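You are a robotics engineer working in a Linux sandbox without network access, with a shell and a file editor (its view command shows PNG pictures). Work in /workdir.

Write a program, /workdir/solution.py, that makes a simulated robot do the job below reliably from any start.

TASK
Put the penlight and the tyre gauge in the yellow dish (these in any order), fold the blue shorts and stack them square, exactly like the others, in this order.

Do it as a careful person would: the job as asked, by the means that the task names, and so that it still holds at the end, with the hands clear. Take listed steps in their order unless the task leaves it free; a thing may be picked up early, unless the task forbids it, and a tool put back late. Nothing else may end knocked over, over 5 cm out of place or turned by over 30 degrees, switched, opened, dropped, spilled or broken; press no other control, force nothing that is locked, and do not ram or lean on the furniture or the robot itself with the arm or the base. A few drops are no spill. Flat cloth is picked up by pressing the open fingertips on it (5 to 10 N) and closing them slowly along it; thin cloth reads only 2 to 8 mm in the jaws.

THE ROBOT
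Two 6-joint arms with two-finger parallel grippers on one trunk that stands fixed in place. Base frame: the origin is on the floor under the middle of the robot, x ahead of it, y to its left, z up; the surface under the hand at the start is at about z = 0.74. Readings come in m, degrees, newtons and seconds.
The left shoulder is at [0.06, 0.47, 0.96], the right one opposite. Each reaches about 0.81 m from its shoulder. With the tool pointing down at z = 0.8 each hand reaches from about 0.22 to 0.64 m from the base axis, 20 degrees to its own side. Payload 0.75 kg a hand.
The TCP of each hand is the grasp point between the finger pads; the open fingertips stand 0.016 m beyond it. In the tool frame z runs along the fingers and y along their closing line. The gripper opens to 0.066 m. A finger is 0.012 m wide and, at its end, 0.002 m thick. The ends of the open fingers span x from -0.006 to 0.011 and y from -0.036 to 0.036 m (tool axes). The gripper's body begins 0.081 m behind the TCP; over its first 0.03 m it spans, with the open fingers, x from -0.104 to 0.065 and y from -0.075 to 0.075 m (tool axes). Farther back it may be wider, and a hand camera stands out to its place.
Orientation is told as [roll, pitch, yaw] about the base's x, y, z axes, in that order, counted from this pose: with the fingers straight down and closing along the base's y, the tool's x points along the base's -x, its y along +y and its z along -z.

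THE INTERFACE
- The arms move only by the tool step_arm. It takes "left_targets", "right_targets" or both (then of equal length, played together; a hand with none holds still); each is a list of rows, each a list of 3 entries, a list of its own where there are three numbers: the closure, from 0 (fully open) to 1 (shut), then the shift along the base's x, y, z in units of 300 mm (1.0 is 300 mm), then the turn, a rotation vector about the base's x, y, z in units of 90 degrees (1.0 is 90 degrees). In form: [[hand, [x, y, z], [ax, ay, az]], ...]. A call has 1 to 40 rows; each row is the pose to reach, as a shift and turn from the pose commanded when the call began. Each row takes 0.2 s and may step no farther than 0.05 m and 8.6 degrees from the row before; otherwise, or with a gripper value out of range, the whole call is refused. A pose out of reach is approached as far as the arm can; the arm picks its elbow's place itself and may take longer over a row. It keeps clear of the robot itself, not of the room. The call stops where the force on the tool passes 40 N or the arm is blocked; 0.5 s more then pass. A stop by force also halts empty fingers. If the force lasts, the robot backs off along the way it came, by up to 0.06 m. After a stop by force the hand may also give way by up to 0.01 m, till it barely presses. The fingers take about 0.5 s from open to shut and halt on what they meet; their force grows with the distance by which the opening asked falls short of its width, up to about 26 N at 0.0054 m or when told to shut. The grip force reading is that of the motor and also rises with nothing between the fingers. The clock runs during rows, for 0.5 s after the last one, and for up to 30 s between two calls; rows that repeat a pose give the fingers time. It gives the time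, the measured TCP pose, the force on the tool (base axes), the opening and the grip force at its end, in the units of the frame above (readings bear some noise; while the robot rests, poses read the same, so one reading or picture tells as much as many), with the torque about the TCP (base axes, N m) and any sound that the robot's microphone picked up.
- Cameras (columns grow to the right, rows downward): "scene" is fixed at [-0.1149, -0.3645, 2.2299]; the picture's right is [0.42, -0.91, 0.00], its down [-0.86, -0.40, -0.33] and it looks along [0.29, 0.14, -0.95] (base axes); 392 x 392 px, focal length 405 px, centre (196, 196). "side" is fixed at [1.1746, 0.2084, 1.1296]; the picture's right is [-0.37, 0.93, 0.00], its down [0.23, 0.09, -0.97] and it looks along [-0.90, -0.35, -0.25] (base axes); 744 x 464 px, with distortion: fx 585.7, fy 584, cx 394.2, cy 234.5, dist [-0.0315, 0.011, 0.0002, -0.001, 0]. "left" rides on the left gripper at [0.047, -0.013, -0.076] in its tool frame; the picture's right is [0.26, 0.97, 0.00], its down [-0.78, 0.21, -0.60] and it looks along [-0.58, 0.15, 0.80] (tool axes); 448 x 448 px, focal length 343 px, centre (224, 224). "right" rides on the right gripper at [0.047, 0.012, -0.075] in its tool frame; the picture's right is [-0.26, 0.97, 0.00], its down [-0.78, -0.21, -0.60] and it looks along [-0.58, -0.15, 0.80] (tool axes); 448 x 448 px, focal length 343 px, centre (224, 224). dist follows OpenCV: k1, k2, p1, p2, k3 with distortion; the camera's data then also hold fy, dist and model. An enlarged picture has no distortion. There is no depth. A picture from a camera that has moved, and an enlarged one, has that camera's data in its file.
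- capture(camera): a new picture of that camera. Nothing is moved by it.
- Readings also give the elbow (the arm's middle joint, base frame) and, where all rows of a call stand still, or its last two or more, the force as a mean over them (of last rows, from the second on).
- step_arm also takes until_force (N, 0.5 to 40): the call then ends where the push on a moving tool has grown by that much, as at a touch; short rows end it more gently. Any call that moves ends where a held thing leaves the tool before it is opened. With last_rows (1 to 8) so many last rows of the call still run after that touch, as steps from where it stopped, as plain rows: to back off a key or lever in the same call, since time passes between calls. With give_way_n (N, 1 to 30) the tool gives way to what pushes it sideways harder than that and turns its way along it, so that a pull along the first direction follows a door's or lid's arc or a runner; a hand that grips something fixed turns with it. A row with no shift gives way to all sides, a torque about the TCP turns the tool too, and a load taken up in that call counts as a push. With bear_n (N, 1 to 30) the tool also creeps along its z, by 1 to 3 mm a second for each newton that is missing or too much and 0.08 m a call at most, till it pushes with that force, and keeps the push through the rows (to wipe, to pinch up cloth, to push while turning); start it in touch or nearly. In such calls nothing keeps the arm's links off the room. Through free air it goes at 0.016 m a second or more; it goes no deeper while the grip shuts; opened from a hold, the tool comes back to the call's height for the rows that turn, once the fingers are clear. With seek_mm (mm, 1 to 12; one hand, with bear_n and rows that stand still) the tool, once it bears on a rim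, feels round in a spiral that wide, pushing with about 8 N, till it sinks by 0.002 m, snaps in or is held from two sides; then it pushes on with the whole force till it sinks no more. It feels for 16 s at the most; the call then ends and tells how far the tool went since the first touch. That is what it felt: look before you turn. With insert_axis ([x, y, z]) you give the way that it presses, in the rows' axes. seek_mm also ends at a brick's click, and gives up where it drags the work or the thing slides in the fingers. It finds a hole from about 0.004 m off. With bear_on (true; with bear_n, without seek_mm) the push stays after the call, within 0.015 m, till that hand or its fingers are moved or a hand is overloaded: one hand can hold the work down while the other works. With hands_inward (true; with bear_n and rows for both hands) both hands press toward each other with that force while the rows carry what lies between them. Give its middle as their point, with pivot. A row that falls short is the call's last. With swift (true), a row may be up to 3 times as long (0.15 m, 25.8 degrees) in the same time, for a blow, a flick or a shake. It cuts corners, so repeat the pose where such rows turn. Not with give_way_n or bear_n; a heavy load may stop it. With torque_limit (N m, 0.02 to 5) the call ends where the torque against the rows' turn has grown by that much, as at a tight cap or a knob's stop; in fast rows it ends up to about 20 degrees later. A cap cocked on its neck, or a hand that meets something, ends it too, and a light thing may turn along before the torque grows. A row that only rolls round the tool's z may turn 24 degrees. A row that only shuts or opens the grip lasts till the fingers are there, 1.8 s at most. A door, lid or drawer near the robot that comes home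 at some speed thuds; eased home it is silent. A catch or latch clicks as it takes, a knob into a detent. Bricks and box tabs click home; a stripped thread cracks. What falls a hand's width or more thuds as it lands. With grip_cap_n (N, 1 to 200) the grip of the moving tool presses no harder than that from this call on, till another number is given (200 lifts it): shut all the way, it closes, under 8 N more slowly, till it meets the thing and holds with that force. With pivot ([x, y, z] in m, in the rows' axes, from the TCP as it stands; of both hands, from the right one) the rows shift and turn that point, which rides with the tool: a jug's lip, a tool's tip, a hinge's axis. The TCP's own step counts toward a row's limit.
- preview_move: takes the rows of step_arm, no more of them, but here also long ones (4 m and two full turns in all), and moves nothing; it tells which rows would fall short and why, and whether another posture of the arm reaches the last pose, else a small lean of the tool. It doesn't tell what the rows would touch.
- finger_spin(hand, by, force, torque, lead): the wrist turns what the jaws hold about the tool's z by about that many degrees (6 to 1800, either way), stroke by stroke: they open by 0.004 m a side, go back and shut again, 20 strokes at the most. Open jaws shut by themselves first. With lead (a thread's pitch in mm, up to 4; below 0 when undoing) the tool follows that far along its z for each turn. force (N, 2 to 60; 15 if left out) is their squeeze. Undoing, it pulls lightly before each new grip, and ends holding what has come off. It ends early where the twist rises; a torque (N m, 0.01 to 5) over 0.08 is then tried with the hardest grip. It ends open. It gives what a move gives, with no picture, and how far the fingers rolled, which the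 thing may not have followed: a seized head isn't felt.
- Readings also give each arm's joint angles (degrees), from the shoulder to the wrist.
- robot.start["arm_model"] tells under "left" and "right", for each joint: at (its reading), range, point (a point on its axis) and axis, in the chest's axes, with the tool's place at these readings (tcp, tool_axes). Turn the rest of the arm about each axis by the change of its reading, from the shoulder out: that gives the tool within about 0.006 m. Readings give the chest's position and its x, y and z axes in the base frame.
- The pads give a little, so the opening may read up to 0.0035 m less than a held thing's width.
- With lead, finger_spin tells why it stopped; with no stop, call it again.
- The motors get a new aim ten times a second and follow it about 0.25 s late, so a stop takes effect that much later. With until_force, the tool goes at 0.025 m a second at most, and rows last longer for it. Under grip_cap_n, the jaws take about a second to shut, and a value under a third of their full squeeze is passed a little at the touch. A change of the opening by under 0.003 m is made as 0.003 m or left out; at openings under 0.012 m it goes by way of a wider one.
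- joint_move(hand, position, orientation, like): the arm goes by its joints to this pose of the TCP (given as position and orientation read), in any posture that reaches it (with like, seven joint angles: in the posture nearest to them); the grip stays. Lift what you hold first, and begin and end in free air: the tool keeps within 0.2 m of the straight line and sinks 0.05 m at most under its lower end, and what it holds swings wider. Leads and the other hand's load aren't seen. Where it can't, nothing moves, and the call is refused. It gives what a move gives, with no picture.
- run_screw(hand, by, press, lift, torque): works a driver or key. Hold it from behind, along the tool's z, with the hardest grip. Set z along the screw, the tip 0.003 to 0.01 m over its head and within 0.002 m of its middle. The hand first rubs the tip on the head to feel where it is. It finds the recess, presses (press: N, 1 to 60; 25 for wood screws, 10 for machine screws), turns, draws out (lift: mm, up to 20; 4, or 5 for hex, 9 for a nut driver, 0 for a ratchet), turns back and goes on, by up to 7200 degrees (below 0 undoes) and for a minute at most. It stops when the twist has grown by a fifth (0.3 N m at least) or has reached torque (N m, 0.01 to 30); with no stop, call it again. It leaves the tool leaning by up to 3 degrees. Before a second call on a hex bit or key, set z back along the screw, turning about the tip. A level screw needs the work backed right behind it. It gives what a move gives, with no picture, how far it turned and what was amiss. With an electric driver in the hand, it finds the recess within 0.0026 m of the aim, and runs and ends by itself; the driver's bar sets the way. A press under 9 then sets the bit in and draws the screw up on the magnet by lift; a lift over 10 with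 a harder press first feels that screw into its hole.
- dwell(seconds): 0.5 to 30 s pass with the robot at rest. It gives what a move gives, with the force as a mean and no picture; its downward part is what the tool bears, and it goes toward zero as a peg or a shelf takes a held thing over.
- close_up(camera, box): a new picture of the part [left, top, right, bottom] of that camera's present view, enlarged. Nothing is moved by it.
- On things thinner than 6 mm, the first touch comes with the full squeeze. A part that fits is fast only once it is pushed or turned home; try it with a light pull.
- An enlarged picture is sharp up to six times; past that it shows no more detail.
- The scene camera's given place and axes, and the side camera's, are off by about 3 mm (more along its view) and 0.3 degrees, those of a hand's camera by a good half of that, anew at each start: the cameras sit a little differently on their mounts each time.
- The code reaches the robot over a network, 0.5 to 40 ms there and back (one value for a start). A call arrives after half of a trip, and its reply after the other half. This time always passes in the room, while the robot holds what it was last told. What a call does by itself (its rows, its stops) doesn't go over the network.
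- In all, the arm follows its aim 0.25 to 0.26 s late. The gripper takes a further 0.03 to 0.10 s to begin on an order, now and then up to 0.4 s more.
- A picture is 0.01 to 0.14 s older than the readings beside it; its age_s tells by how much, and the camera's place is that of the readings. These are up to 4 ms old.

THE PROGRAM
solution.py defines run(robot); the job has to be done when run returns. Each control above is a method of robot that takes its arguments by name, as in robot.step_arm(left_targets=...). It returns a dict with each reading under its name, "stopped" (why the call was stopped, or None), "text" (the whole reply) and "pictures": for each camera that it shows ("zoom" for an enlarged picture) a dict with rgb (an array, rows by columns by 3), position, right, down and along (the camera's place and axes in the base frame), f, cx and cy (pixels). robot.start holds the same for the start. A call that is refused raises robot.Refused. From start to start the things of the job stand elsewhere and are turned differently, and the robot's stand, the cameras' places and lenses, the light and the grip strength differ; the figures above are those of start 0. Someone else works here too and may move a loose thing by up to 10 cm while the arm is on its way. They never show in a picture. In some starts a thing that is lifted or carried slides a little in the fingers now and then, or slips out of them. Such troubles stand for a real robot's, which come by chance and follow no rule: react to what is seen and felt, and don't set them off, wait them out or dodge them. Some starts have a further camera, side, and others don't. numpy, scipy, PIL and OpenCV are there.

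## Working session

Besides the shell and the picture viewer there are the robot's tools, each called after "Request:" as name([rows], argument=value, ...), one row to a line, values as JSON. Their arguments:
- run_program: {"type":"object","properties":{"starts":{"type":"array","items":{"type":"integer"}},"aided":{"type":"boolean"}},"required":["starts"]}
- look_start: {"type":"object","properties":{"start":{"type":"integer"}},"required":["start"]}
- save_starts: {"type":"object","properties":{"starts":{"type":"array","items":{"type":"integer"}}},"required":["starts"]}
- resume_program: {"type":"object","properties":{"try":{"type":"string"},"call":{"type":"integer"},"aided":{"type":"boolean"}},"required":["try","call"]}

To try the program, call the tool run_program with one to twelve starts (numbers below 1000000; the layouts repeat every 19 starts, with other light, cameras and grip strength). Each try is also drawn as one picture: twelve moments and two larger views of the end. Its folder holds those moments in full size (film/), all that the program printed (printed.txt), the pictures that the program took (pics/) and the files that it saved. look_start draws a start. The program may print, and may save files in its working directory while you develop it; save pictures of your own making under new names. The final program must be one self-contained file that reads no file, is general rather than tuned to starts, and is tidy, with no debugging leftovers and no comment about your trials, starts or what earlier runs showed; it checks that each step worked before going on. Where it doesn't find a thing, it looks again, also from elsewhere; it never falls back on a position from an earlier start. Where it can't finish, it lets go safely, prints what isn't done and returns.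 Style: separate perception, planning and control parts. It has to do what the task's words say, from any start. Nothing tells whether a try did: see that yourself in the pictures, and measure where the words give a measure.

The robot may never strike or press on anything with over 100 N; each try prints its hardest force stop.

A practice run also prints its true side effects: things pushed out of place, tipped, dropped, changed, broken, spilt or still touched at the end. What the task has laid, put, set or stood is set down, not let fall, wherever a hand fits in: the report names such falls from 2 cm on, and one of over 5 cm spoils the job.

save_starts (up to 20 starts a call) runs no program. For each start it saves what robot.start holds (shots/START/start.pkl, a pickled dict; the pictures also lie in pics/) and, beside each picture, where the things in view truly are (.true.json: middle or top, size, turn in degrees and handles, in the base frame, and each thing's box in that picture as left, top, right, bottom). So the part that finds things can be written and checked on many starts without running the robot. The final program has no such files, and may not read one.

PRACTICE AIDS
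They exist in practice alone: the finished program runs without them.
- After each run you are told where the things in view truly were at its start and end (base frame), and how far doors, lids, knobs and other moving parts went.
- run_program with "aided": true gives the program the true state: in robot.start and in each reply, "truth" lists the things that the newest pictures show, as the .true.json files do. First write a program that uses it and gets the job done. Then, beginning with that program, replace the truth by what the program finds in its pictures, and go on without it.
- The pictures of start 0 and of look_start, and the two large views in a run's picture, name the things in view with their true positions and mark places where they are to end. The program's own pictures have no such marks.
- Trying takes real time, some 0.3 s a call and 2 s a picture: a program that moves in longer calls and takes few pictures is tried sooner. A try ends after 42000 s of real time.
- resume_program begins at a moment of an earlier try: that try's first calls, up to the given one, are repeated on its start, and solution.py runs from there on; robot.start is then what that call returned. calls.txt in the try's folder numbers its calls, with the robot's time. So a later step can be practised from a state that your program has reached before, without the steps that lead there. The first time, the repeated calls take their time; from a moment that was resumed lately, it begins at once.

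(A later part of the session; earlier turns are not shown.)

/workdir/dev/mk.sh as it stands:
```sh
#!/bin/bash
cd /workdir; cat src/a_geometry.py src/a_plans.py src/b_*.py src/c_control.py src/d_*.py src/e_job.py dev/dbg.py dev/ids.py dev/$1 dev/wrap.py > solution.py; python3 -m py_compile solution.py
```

```bash
cd /workdir && ls src dev && wc -l src/*.py && cp -r src dev/src_036 && dev/mk.sh base.py && wc -l solution.py && cat dev/base.py
```

```text
dev:
base.py
dbg.py
ds_c.py
e1.py
e10.py
e11.py
e12.py
e13.py
e14.py
e15.py
e16.py
e17.py
e18.py
e19.py
e2.py
e20.py
e21.py
e22.py
e23.py
e24.py
e24base.py
e25.py
e3.py
e4.py
e5.py
e6.py
e7.py
e8.py
e9.py
ed.py
fake.py
final.sh
ft11.py
ft12.py
ft13.py
ft16.py
ft17.py
ft19.py
ft22.py
ft23.py
ft24.py
ft25.py
ft26.py
ft8.py
ft9.py
ids.py
kin_test.py
lg.sh
lib.py
lib0.py
mark.py
mk.sh
ov.sh
p33.py
piles.pkl
rows.py
show.py
src_031
src_032
src_033
src_034
src_035
stages.py
t_band.py
t_band2.py
t_c.py
t_cd.py
t_chain.py
t_corner.py
t_dish.py
t_dish2.py
t_ends.py
t_evid0.py
t_evid1.py
t_evid2.py
t_flat.py
t_hang.py
t_hint.py
t_lay.py
t_mid.py
t_neck.py
t_new.py
t_over.py
t_pack2.py
t_pack3.py
t_pack4.py
t_pat.py
t_pat2.py
t_pile.py
t_plan.py
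t_push.py
t_push2.py
t_push3.py
t_re.py
t_rounds.py
t_second.py
t_shear.py
t_stack.py
t_stk.py
t_str.py
t_tails.py
t_things.py
t_tow.py
t_trail.py
t_trail2.py
t_trail3.py
t_tray.py
t_twist.py
t_union.py
t_waist.py
t_weak.py
t_x.py
tips.pkl
util.py
wrap.py
x21.py

src:
a_geometry.py
a_plans.py
b_perception.py
b_qcloth.py
c_control.py
d_things.py
d_tshorts.py
e_job.py
   322 src/a_geometry.py
   295 src/a_plans.py
   236 src/b_perception.py
   131 src/b_qcloth.py
   373 src/c_control.py
   256 src/d_things.py
   451 src/d_tshorts.py
   136 src/e_job.py
  2200 total
2310 solution.py
spy_on('tip_near','inner_hem_corners','measure_strip','cross_fold','measure_pack','measure_overhang','outermost_tip','likeness','plan_drag','plan_push','stacking_place','farthest_tip','trailing_waist_ends')
def mark(cls,name,before=None,after=None):
    f=getattr(cls,name)
    def w(s,*a,**k):
        if before: log('STAGE',before)
        v=f(s,*a,**k)
        if after: log('STAGE',after,_show(v) if isinstance(v,(bool,np.bool_)) else '')
        return v
    setattr(cls,name,w)
mark(Job,'fold_and_stack','room'); mark(Spreader,'take_waistband','corner','hung'); mark(Spreader,'take_corner_from_table','retake','retaken'); mark(Spreader,'take_lowest_corner','tail'); mark(Spreader,'draw_out','trail'); mark(Spreader,'draw_in','drawin'); mark(Spreader,'take_waist_ends','ends','ended')
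mark(Folder,'lay_flat','lay'); mark(Folder,'take_centre_line','flat','line')
mark(Folder,'halve',None,'halved'); mark(Folder,'check_pack','packed'); mark(Folder,'lay_on_pile','fetched','stacked'); mark(Job,'return_pile','push','pushed')
mark(Spreader,'take_off_pile','off'); mark(Folder,'take_back','back'); mark(Spreader,'put_down','down'); mark(Job,'check_dish','end')
_att=Job.attempt
def attempt(s,step):
    def st():
        try: step()
        except (ValueError,IndexError):
            import traceback; log(traceback.format_exc()); raise
    v=_att(s,st)
    if v: log('SETBACK',v)
    return v
Job.attempt=attempt
_lo=Folder.lies_square
def lo(s):
    v=_lo(s)
    if 'side' in s.arms.robot.start['pictures']: s.cameras.picture('side')
    return v
Folder.lies_square=lo
_lp=Workplace.look_at_pile
def lp(s,*a):
    v=_lp(s,*a); log('   = pile',_show(v)); return v
Workplace.look_at_pile=lp
_st=Hands.stretch
def stretch(s,longest,pull=7.5):
    v=_st(s,longest,pull); log('   = span',longest,round(v,3))
    if longest in (0.395,): s.arms.robot.capture(camera='scene')
    return v
Hands.stretch=stretch
main=run
CAP=8200
_pl=Arms._play
def pl(s,*a):
    if time.time()-T0>CAP: raise KeyError('dev cap')
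    return _pl(s,*a)
Arms._play=pl
_stack=Job.stack
def stack(s,x):
    _stack(s,x); log('STAGE square')
Job.stack=stack
```

```bash
cd /workdir && cat src/d_tshorts.py
```

```text
# ----------------------------------------------------------------------------
# The job: the shorts
# ----------------------------------------------------------------------------

WIDE_HOLD = {"left": -20, "right": 20}
TWO_LAYERS = 0.00315


class Spreader:
    """Gets the shorts from a heap, or from a fold gone wrong, to a hold on both ends of their waistband."""

    def __init__(self, workplace):
        self.workplace = workplace
        self.arms, self.hands, self.cameras = workplace.arms, workplace.hands, workplace.cameras
        self.front = workplace.table.front

    def take_waistband(self):
        """Hands the shorts on by their farthest corners till they trail from both legs, and then takes the waistband."""
        hands, newest = self.hands, "left"
        self.take_first_corner()
        for _ in range(12):
            if not hands.both_hold():
                newest = self.take_lowest_corner()
                continue
            ends, tip = self.draw_out() if self.spreads_wide() else (None, None)
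            if ends and self.take_waist_ends(self.draw_in()):
                return
            if tip and not ends:
                newest = "left" if tip.point[1] > 0 else "right"
                hands.release([newest])
                self.pinch_tip(newest, tip)
            elif hands.both_hold():
                self.hand_over(newest)
        raise Setback("the waistband is not found")

    def gather(self):
        """Leaves the cloth in one hand at most, and tells which."""
        arms, hands = self.arms, self.hands
        holding = list(filter(hands.holds_cloth, HANDS))
        if len(holding) == 2:
            self.hand_over("left")
        for hand in HANDS:
            if hand not in holding and not arms.is_parked(hand):
                hands.release([hand])
        arms.park()
        return holding[0] if holding else None

    def hand_over(self, keeper):
        """Lets the cloth hang from one hand, and frees the other where the cloth has little way to swing."""
        other, span, x = OTHER[keeper], self.hands.span(), self.front + 0.09
        self.arms.carry({**reaching(keeper, (x, 0.09 * SIDE[keeper], TABLE + 0.6), 80),
                         **reaching(other, (x, (0.2 * span + 0.04) * SIDE[other], TABLE + 0.6 - 0.65 * span), 0)})
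        self.arms.set_closure([other], closure_for(0.045), hold=2)
        self.arms.park([other])

    def take_anywhere(self, hand, point, ground):
        point = at(point, ground + 0.007)
        self.hands.hover({hand: Pinch(point, 0.0, 0.045, 90)}, height=0.08)
        if not self.hands.pinch({hand: point}, level=False):
            raise Setback("the shorts are not caught")

    def pick_up(self):
        """Takes the loose shorts near their edge with the hand that reaches them better, and tells which."""
        view, cloth = self.workplace.look_at_shorts(self.workplace.find_shorts(), 0.4)
        points = view.points[view.grown(cloth, -0.025) & (view.points[..., 0] > self.front)]
        hand, point = min(((hand, point) for hand in HANDS for point in points[::20]),
                          key=lambda choice: abs(distance(choice[1], SHOULDER[choice[0]]) - 0.45))
        self.take_anywhere(hand, point, TABLE)
        return hand

    def raise_clear(self, hand):
        """Lifts the cloth straight up from where the hand holds it, and on till it hangs free."""
        arms = self.arms
        start = arms.position(hand)
        arms.carry({hand: (at(start, max(start[2], TABLE + 0.36)), yaw_of(arms.aim[hand].axes))})
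        self.hands.tighten([hand])
        arms.carry(reaching(hand, (0.5, (0.25 if hand == "left" else -0.1), TABLE + 0.65), 60))

    def correction(self, hand, corner):
        """The say that a hovering hand's own camera has in where a corner lies."""
        seen = tip_near(self.cameras.hand_view(hand, corner, 0.07, TABLE + 0.01), corner)
        return at(seen.point - corner, 0) / 2 if seen else np.zeros(3)

    def pinch_tip(self, hand, tip):
        point = at(tip.point + 0.017 * tip.inward, TABLE + 0.004)
        try:
            self.hands.hover({hand: Pinch(point, heading(tip.inward) + 35 * SIDE[hand], 0.045, 40)}, height=0.05)
        except Setback:
            return False
        return self.pinch_or_leave(hand, point + self.correction(hand, tip.point))

    def pinch_or_leave(self, hand, point):
        if self.hands.pinch({hand: point}, level=False):
            return True
        self.hands.release([hand])
        self.arms.park([hand])
        return False

    # The first corner

    def take_first_corner(self):
        """Takes an end of the waistband with the left hand, if it is known where one lies."""
        corner, self.workplace.waist_corner = self.workplace.waist_corner, None
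        if corner is not None:
            self.take_corner_from_table(corner)
        elif not self.gather() and touches(self.workplace.tray, self.workplace.find_shorts(), 0.0):
            any(map(self.take_corner_from_tray, (False, True)))

    def take_corner_from_table(self, expected):
        """Pinches the outermost end of the waistband so narrowly that the other end stays out, should it lie beneath."""
        hands, inset = self.hands, 0.017
        hands.leave_lying()
        for thickest in (0.0046, 0.0046, 0.007):
            view, cloth = self.workplace.look_at_shorts(expected.origin, 0.2, cell=0.0015)
            tip = outermost_tip(cloth_tips(view, cloth, view.seen, 0.016), expected)
            if tip is None or touches(self.workplace.tray, tip.point, 0.01):
                break
            point = at(tip.point + inset * tip.inward, TABLE + 0.004)
            hands.hover({"left": Pinch(point, expected.angle + 90, 0.02 + inset, 40, (0.0,))}, height=0.05)
            caught = hands.pinch({"left": point + self.correction("left", tip.point)}, level=False)
            if caught and self.arms.opening("left") < thickest:
                break
            inset += -0.006 if caught else 0.007
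            hands.leave_lying()

    def take_corner_from_tray(self, by_hand):
        tray, z = self.workplace.look_at_tray(), TABLE + 0.012
        view = self.cameras.top_view(tray.frame.origin, 0.2, z, 0.0012)
        wall = tray.frame.world([(-0.1, tray.width / 2), (0, tray.width / 2)])
        if by_hand or not view.sample(view.framed, wall).all():
            view = self.workplace.view_by_hand(wall.mean(axis=0), 0.15, z)
        tips = cloth_tips(view, largest_patch(view.coloured("blue")), view.seen, 0.014)
        if not tips:
            return False
        corner = max(tips, key=lambda tip: tray.frame.local(tip.point) @ (-0.35, 1)).point
        inset = 0.026 * unit(tray.frame.world((0.02, 0.01)) - corner)
        self.hands.hover({"left": Pinch(at(corner + inset, z - 0.005), tray.frame.angle + 90, 0.045, 10)}, height=0.05)
        seen = tip_near(self.cameras.hand_view("left", corner, 0.07, z), corner)
        return seen is not None and self.pinch_or_leave("left", at(seen.point + inset, z - 0.005))

    # From corner to corner

    def take_lowest_corner(self):
        """Lets the shorts hang from one hand, tries to take their lowest corner with the other, and names that one."""
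        holder = self.gather() or self.pick_up()
        if self.arms.position(holder)[2] < TABLE + 0.5:
            self.raise_clear(holder)
        tail = self.hands.holds_cloth(holder) and self.draw_out_tail(holder)
        if tail:
            self.pinch_tip(OTHER[holder], tail)
        else:
            self.put_down()
        return OTHER[holder]

    def spreads_wide(self):
        """Lifts both pinches, and tells whether the cloth lets them part wider than the shorts are long."""
        frame = Frame(np.array([self.front + 0.12, 0.0]), 0.0)
        self.arms.carry(*two_handed(frame, self.hands.span() / 2, [(0, 0.42)], WIDE_HOLD))
        self.hands.tighten(HANDS)
        return self.hands.stretch(0.6) > 0.55 and self.hands.both_hold()

    def draw_out_tail(self, holder):
        """Brushes the hanging shorts over the table, ever lower, till their lowest corner trails; gives it or None."""
        x, side = max(0.36, self.workplace.table.near + 0.1), SIDE[holder]
        for height in (0.55, 0.47, 0.39, 0.31, 0.23, 0.15):
            start = -side * leftmost_reach(x, 0.585 if height > 0.5 else 0.63)
            self.arms.carry(reaching(holder, (x, start, TABLE + height + 0.18), 100), hold=4)
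            self.arms.carry(reaching(holder, (x, 0.3 * side, TABLE + height), 70), step=0.035)
            view = self.cameras.top_view((x, 0.03 * side), 0.23, TABLE + 0.005, 0.0015)
            beneath = self.workplace.on_table(view) & (np.abs(view.points[..., 0] - x) < 0.13)
            tail = farthest_tip(view, self.workplace.beside_pile(view) & beneath, (0.0, -side))
            if tail and tail.point[0] < self.front:
                x = min(x + 0.07, 0.51)
            elif tail and side * tail.point[1] < 0.12 and distance(tail.point, SHOULDER[OTHER[holder]]) < 0.685:
                return tail
        return None

    def look_at_trail(self, way):
        """The waistband's ends, if it trails this way along x, and the corner that trails most."""
        view, cloth = self.workplace.look_at_shorts((0.5, TRAIL.origin[1]), cell=0.0015)
        tips = [tip for tip in cloth_tips(view, cloth, view.seen)
                if way * (tip.point[0] - 0.54) > -0.03 and tip.point[0] > self.front and abs(tip.point[1]) < 0.3]
        return trailing_waist_ends(view, cloth, tips, way), max(tips, key=lambda tip: way * tip.point[0], default=None)

    def draw_out(self):
        """Draws the shorts away from the robot with both hands, and tells what trails."""
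        edge = self.front + 0.055
        stations = drawing_out(edge, LENGTH) + [(min(edge + 0.42, room_ahead(TRAIL, 0.25, FAR_REACH)), 0.04)]
        self.hands.lay(two_handed(TRAIL, 0.25, stations, WIDE_HOLD, TABLE + 0.02))
        return self.look_at_trail(-1)

    def draw_in(self):
        """Draws the shorts towards the robot by their legs, lets go and gives the waistband's ends or None."""
        self.hands.lay(two_handed(TRAIL, 0.25, DRAWING_IN, WIDE_HOLD))
        self.hands.release(HANDS)
        return self.look_at_trail(1)[0]

    def take_waist_ends(self, ends):
        """Pinches the waistband across both side seams and lifts it; tells whether it hangs taut between the hands."""
        if ends is None:
            return False
        hands, angle = self.hands, frame_between(ends).angle
        inward = {hand: -SIDE[hand] * left_of(direction(angle)) for hand in HANDS}
        points = {hand: at(ends[hand] + 0.006 * inward[hand] - 0.02 * direction(angle), TABLE + 0.004) for hand in HANDS}
        hands.hover({hand: Pinch(points[hand], angle + 90, 0.04, 10) for hand in HANDS}, height=0.05)
        points = {hand: points[hand] + self.correction(hand, ends[hand]) for hand in HANDS}
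        if not hands.pinch(points, 0.002, {hand: 0.008 * inward[hand] for hand in HANDS}) and not hands.both_hold():
            return False
        self.arms.carry({hand: ((0.46, 0.15 * SIDE[hand], TABLE + 0.56), WIDE_HOLD[hand]) for hand in HANDS})
        hands.tighten(HANDS)
        return 0.3 < hands.stretch(0.395) < 0.385 and hands.both_hold()

    # Out of the way

    def take_off_pile(self):
        """Moves the shorts from the pile's top, or from near it, to the left, and keeps hold of them."""
        if self.gather() == "right":
            self.put_down()
        if not self.hands.holds_cloth("left"):
            try:
                self.take_anywhere("left", self.workplace.find_shorts(), TABLE)
            except Setback:
                self.take_anywhere("left", self.workplace.pile.world((0.09, -0.07)), PILE_TOP)
        self.raise_clear("left")
        self.arms.carry(*(reaching("left", (self.front + 0.16, y, TABLE + height), lean)
                          for y, height, lean in ((0.22, 0.6, 60), (0.3, 0.05, 0))))

    def put_down(self):
        """Lays what is held in the middle of the table, well away from its edge."""
        hand = self.gather()
        if hand:
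            self.raise_clear(hand)
            if self.arms.carry(*(reaching(hand, (self.front + ahead, y * SIDE[hand], TABLE + height), lean)
                                 for ahead, y, height, lean in ((0.14, 0.05, 0.6, 80), (0.24, 0.12, 0.05, 0)))):
                self.hands.release([hand])


class Folder:
    """Lays the shorts out from their waistband, folds them twice and stacks them."""

    def __init__(self, workplace):
        self.workplace = workplace
        self.arms, self.hands, self.cameras = workplace.arms, workplace.hands, workplace.cameras
        self.near, self.front = workplace.table.near, workplace.table.front
        self.allowance = np.array([0.001, 0.003])

    def note_corner(self, frame, point, way):
        """Remembers where an end of the waistband lies and which way it runs, in case the folding has to begin anew."""
        self.workplace.waist_corner = Frame(frame.world(point), frame.angle + way)

    # Folding lengthwise

    def look_at_hems(self):
        view, cloth = self.workplace.look_at_shorts((self.front + 0.2, FOLDING_LINE), z=TABLE + 0.005)
        return view, cloth, inner_hem_corners(view, cloth, Frame(np.array([self.front + 0.05, FOLDING_LINE]), 180.0))

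    def lay_flat(self):
        """Draws the shorts out on the table till their legs end side by side; gives the frame between the waistband's ends."""
        frame, half = Frame(np.array([0.0, FOLDING_LINE]), 0.0), self.hands.span() / 2
        hems, drop, room = self.near + 0.045, LENGTH, room_ahead(frame, half, FAR_REACH + 0.005)
        for again in range(3):
            if again:
                self.arms.carry(*two_handed(frame, half, [(0.55, LENGTH + 0.1)], WIDE_HOLD))
            self.hands.lay(two_handed(frame, half, outward_lay(hems, room, drop), WIDE_HOLD))
            corners = self.look_at_hems()[2]
            if corners is None or corners[:, 0].min() < self.near + 0.015:
                hems += 0.012
            elif corners[:, 0].mean() > 0.425:
                drop -= 0.025
            elif np.ptp(corners[:, 0]) < 0.035 + 0.01 * again:
                waist = frame_between(self.hands.holds())
                self.hands.release(HANDS)
                self.note_corner(waist, (-0.015, half), -90)
                return waist
        raise Setback("the shorts do not lie flat")

    def take_hems(self, corners):
        """Pinches the inner corners of both legs together, first closing the gap between them."""
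        hands, trusted, misses = self.hands, 0.09, 0
        for attempt in range(7):
            middle = corners.mean(axis=0)
            skew = np.clip(np.degrees(np.arctan2(corners[0, 0] - corners[1, 0], 0.06)), -30, 30)
            hands.hover({"right": Pinch(at(middle + (0.018, 0), TABLE + 0.004), 90 + skew, FULL_OPENING, 10)}, 90, height=0.06)
            view = self.cameras.hand_view("right", middle, 0.11, TABLE + 0.005)
            seen = inner_hem_corners(view, view.coloured("blue"), Frame(middle, 180.0))
            if seen is not None and distance(seen.mean(axis=0), middle) < trusted:
                corners = seen
            if distance(corners.mean(axis=0), middle) > 0.025:
                continue
            (x, y), gap, trusted = corners.mean(axis=0), corners[1, 1] - corners[0, 1], 0.022
            point = at((max(x + 0.018, self.near + 0.02), y), TABLE + 0.004)
            if gap > (0.022 if attempt < 2 or attempt % 2 else 0.045):
                corners = self.close_gap(corners, point)
                continue
            if hands.pinch({"right": point}, 0.003, lift=0.04):
                return
            hands.put_back({"right": point}, {"right": closure_for(0.05)})
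            misses += 1
            if misses == 3:
                break
        raise Setback("the legs' ends are not caught")

    def close_gap(self, corners, point):
        """Draws the legs' ends together, or one of them if the fingers do not span the gap; tells where they should be now."""
        arms, hands = self.arms, self.hands
        gap = corners[1, 1] - corners[0, 1]
        one_sided = gap > 0.05
        point = point - (0, one_sided * (gap - 0.042) / 2, 0)
        opening = max(FULL_OPENING + 0.008 - gap, 0.025)
        hands.press({"right": point}, level=True)
        arms.set_closure(["right"], closure_for(opening))
        arms.settle({"right": hands.tool_place("right", point) + 0.04 * UP}, 0.02)
        return corners + np.outer((1, one_sided - 1), (0, (FULL_OPENING - opening) / 2))

    def take_waist_middle(self, edge, angle, pleat):
        """Pinches both layers in the waistband's middle, and lifts a pleat out of the shorts."""
        arms, hands, ahead = self.arms, self.hands, direction(angle)
        point = at(edge - max(0.03, 1.25 * (distance(edge, SHOULDER["left"]) - 0.7)) * ahead, TABLE + 0.004)
        hands.hover({"left": Pinch(point, angle + 90, 0.045, 20)}, 90, height=0.06)
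        for again in range(5):
            if hands.pinch({"left": point}, TWO_LAYERS, level=not again):
                hands.tighten(["left"])
                arms.carry({"left": (point + min(0.04 + 0.9 * pleat, 0.15) * UP, yaw_of(arms.aim["left"].axes))}, step=0.03)
                if arms.opening("left") > TWO_LAYERS:
                    return
            # The lower layer lags behind, so the upper one is set back onto it.
            point -= at(0.016 * ahead, 0)
            hands.put_back({"left": point}, {"left": closure_for(0.045)})
        raise Setback("the waistband's middle is not caught")

    def take_centre_line(self, waist):
        view, cloth, corners = self.look_at_hems()
        if corners is None:
            raise Setback("the shorts do not lie flat")
        edge = edge_point(view, cloth, waist, (-0.08, 0), 0, 0.12)
        self.take_waist_middle(edge, waist.angle, max(LENGTH - 0.02 - distance(edge, corners.mean(axis=0)), 0.0))
        self.take_hems(corners)

    def halve(self, waist):
        """Lifts the flat shorts by their centre line and lays them down doubled, across the table."""
        arms, hands = self.arms, self.hands
        self.take_centre_line(waist)
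        self.workplace.waist_corner = None
        yaws = {hand: wrapped(yaw_of(arms.aim[hand].axes) + 90) for hand in HANDS}
        lay = Frame(np.array([max(self.near + 0.035, 0.275), 0.0]), 0.0)
        arms.carry(*(two_handed(Frame(np.array([x, FOLDING_LINE - 0.02]), angle), half, [(0, height)], yaws)[0]
                     for x, angle, half, height in ((0.43, -70, 0.16, 0.27), (0.45, -35, 0.18, 0.33), (0.5, 0, 0.19, 0.37))))
        half = hands.stretch(0.45) / 2
        hands.lay(two_handed(lay, half, inward_lay(0.285, min(0.455, room_ahead(lay, half, 0.745))), yaws))
        hands.release(HANDS)
        self.note_corner(lay, (0.17, half + 0.013), 180)

    # Folding across

    def take_cross_fold(self):
        """Pinches all layers of the halved shorts at both ends of the second fold."""
        view, cloth = self.workplace.look_at_shorts((self.front + 0.13, 0.0))
        strip, misfit = measure_strip(view, cloth)
        if misfit > 0.0085:
            raise Setback("the shorts are not halved neatly")
        along, slant = cross_fold({along: strip_edge(view, cloth, strip, along, 1) for along in (0.36, 0.4, 0.44)})
        points = {}
        for hand, inset in (("left", 0.026), ("right", 0.043)):
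            across = strip_edge(view, cloth, strip, along, -SIDE[hand]) + SIDE[hand] * inset
            points[hand] = at(strip.world((along + slant * (across - 0.135), across)), TABLE + 0.007)
        line = frame_between(points).angle
        self.hands.hover({hand: Pinch(points[hand], line, FULL_OPENING, 60) for hand in HANDS}, -90, height=0.05)
        deeper = {hand: -0.012 * SIDE[hand] * left_of(direction(line)) for hand in HANDS}
        if not self.hands.pinch(points, 0.004, deeper, lift=0.06, force=18.0, tug=True):
            raise Setback("the cross fold is not caught")

    def held_line(self):
        """The frame between the hands, half their distance, and their yaws in that frame."""
        frame = frame_between(self.hands.holds())
        return frame, self.hands.span() / 2, {hand: yaw_of(self.arms.aim[hand].axes) - frame.angle for hand in HANDS}

    def fold_across(self):
        """Lifts the halved shorts by the cross fold and lays them down doubled, without letting go."""
        self.take_cross_fold()
        self.workplace.waist_corner = None
        held, half, yaws = self.held_line()
        self.arms.carry(*(two_handed(Frame(held.origin + (ahead, 0), angle), half, [(0, height)], yaws)[0]
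                          for ahead, angle, height in ((0, 90, 0.2), (0.015, 75, 0.31), (0.045, 45, 0.33), (0.09, 0, 0.34))))
        half = self.hands.stretch(0.26) / 2
        lay = Frame(np.array([max(self.near + 0.02, 0.3), 0.01]), 0.0)
        self.hands.lay(two_handed(lay, half, inward_lay(0.265, min(0.435, room_ahead(lay, half, 0.745))), yaws))

    def set_aside(self, stacking):
        """Slides the folded shorts to the left, where the left hand keeps its hold, and checks them."""
        _, half, yaws = self.held_line()
        aside = waiting_place(self.workplace.table, stacking, half)
        self.arms.carry(*two_handed(aside, half, [(0, self.arms.aim["right"].position[2] - TABLE), (0, 0.03)], yaws), step=0.03)
        hold = self.hands.fingertips("right")
        self.hands.release(["right"])
        self.note_corner(aside, (0.225, -0.058), 90)
        return self.check_pack(aside, hold)

    def check_pack(self, aside, hold):
        """The rectangle round the folded shorts, and where the right hand can take them again."""
        view, cloth = self.workplace.look_at_shorts(aside.world((0.1, 0)), 0.26, TABLE + 0.015, 0.0015)
        arm = (view.warmth() < 0.4 * self.workplace.warmth) & ~view.coloured("blue") & self.workplace.on_table(view)
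        pack, misfit = measure_pack(view, cloth, view.grown(view.grown(arm, -0.004), 0.006), aside.angle)
        if misfit > 0.012 or not (0.252 < pack.length < 0.3 and 0.289 < pack.width < 0.335):
            raise Setback("the shorts are not folded neatly")
        edge = edge_point(view, cloth, pack.frame, pack.frame.local(hold) + (0.03, 0), 180)
        return pack, edge + 0.016 * direction(pack.frame.angle)

    # Stacking

    def lay_on_pile(self, pack, hold):
        """Lifts the folded shorts by their fold and lays them on the pile; tells where they were let go."""
        arms, hands, pile = self.arms, self.hands, self.workplace.pile
        ahead, point = direction(pack.frame.angle), at(hold, TABLE + 0.008)
        left = hands.fingertips("left")
        hands.hover({"right": Pinch(point, pack.frame.angle, 0.056, 35)}, height=0.05)
        if not hands.pinch({"right": point}, 0.0042, {"right": 0.005 * ahead}):
            raise Setback("the folded shorts are not caught")
        self.workplace.waist_corner = None
        goals = {hand: pile.world(STACK.frame.world(pack.frame.local(place) + self.allowance))
                 for hand, place in (("left", left), ("right", hold + 0.01 * ahead))}
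        lay = frame_between(goals)
        held, half, yaws = self.held_line()
        arms.carry(*two_handed(held, half, [(0.02, 0.1), (0.05, 0.25), (0.05, 0.34)], yaws))
        arms.carry(*two_handed(lay, half, [(0.15, 0.37)], yaws))
        half = hands.stretch(0.26) / 2 - 0.002
        lay = Frame(Frame(goals["left"], lay.angle).world((0, -half)), lay.angle)
        room = room_ahead(lay, half, 0.745)
        places = two_handed(lay, half, [(min(ahead, room), height) for ahead, height in PILE_LAY], yaws, PILE_TOP + 0.006)
        hands.lay(places)
        arms.settle({hand: place[0] for hand, place in places[-1].items()}, 0.005)
        holds = hands.holds()
        hands.release(HANDS)
        return holds

    def lies_square(self):
        """Whether the shorts keep within the pile's edges; the next lay allows for what stands out."""
        self.arms.park()
        pile = self.workplace.pile
        overhang = measure_overhang(self.cameras.top_view(pile.world(PILE_MIDDLE), 0.27, PILE_TOP + 0.006, 0.0015), pile, STACK)
        self.allowance += 0.6 * np.subtract(*overhang.clip(0))
        return overhang.max() < 0.014

    def take_back(self, holds):
        """Takes the stacked shorts again by the places where they were let go."""
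        line = frame_between(holds).angle
        points = {hand: at(hold[:2] - 0.008 * direction(line), PILE_TOP + 0.008) for hand, hold in holds.items()}
        self.hands.hover({hand: Pinch(points[hand], line, 0.056, 35) for hand in HANDS}, height=0.05)
        if not self.hands.pinch(points, 0.0042, {hand: 0.005 * direction(line) for hand in HANDS}):
            raise Setback("the stacked shorts are not caught")
```

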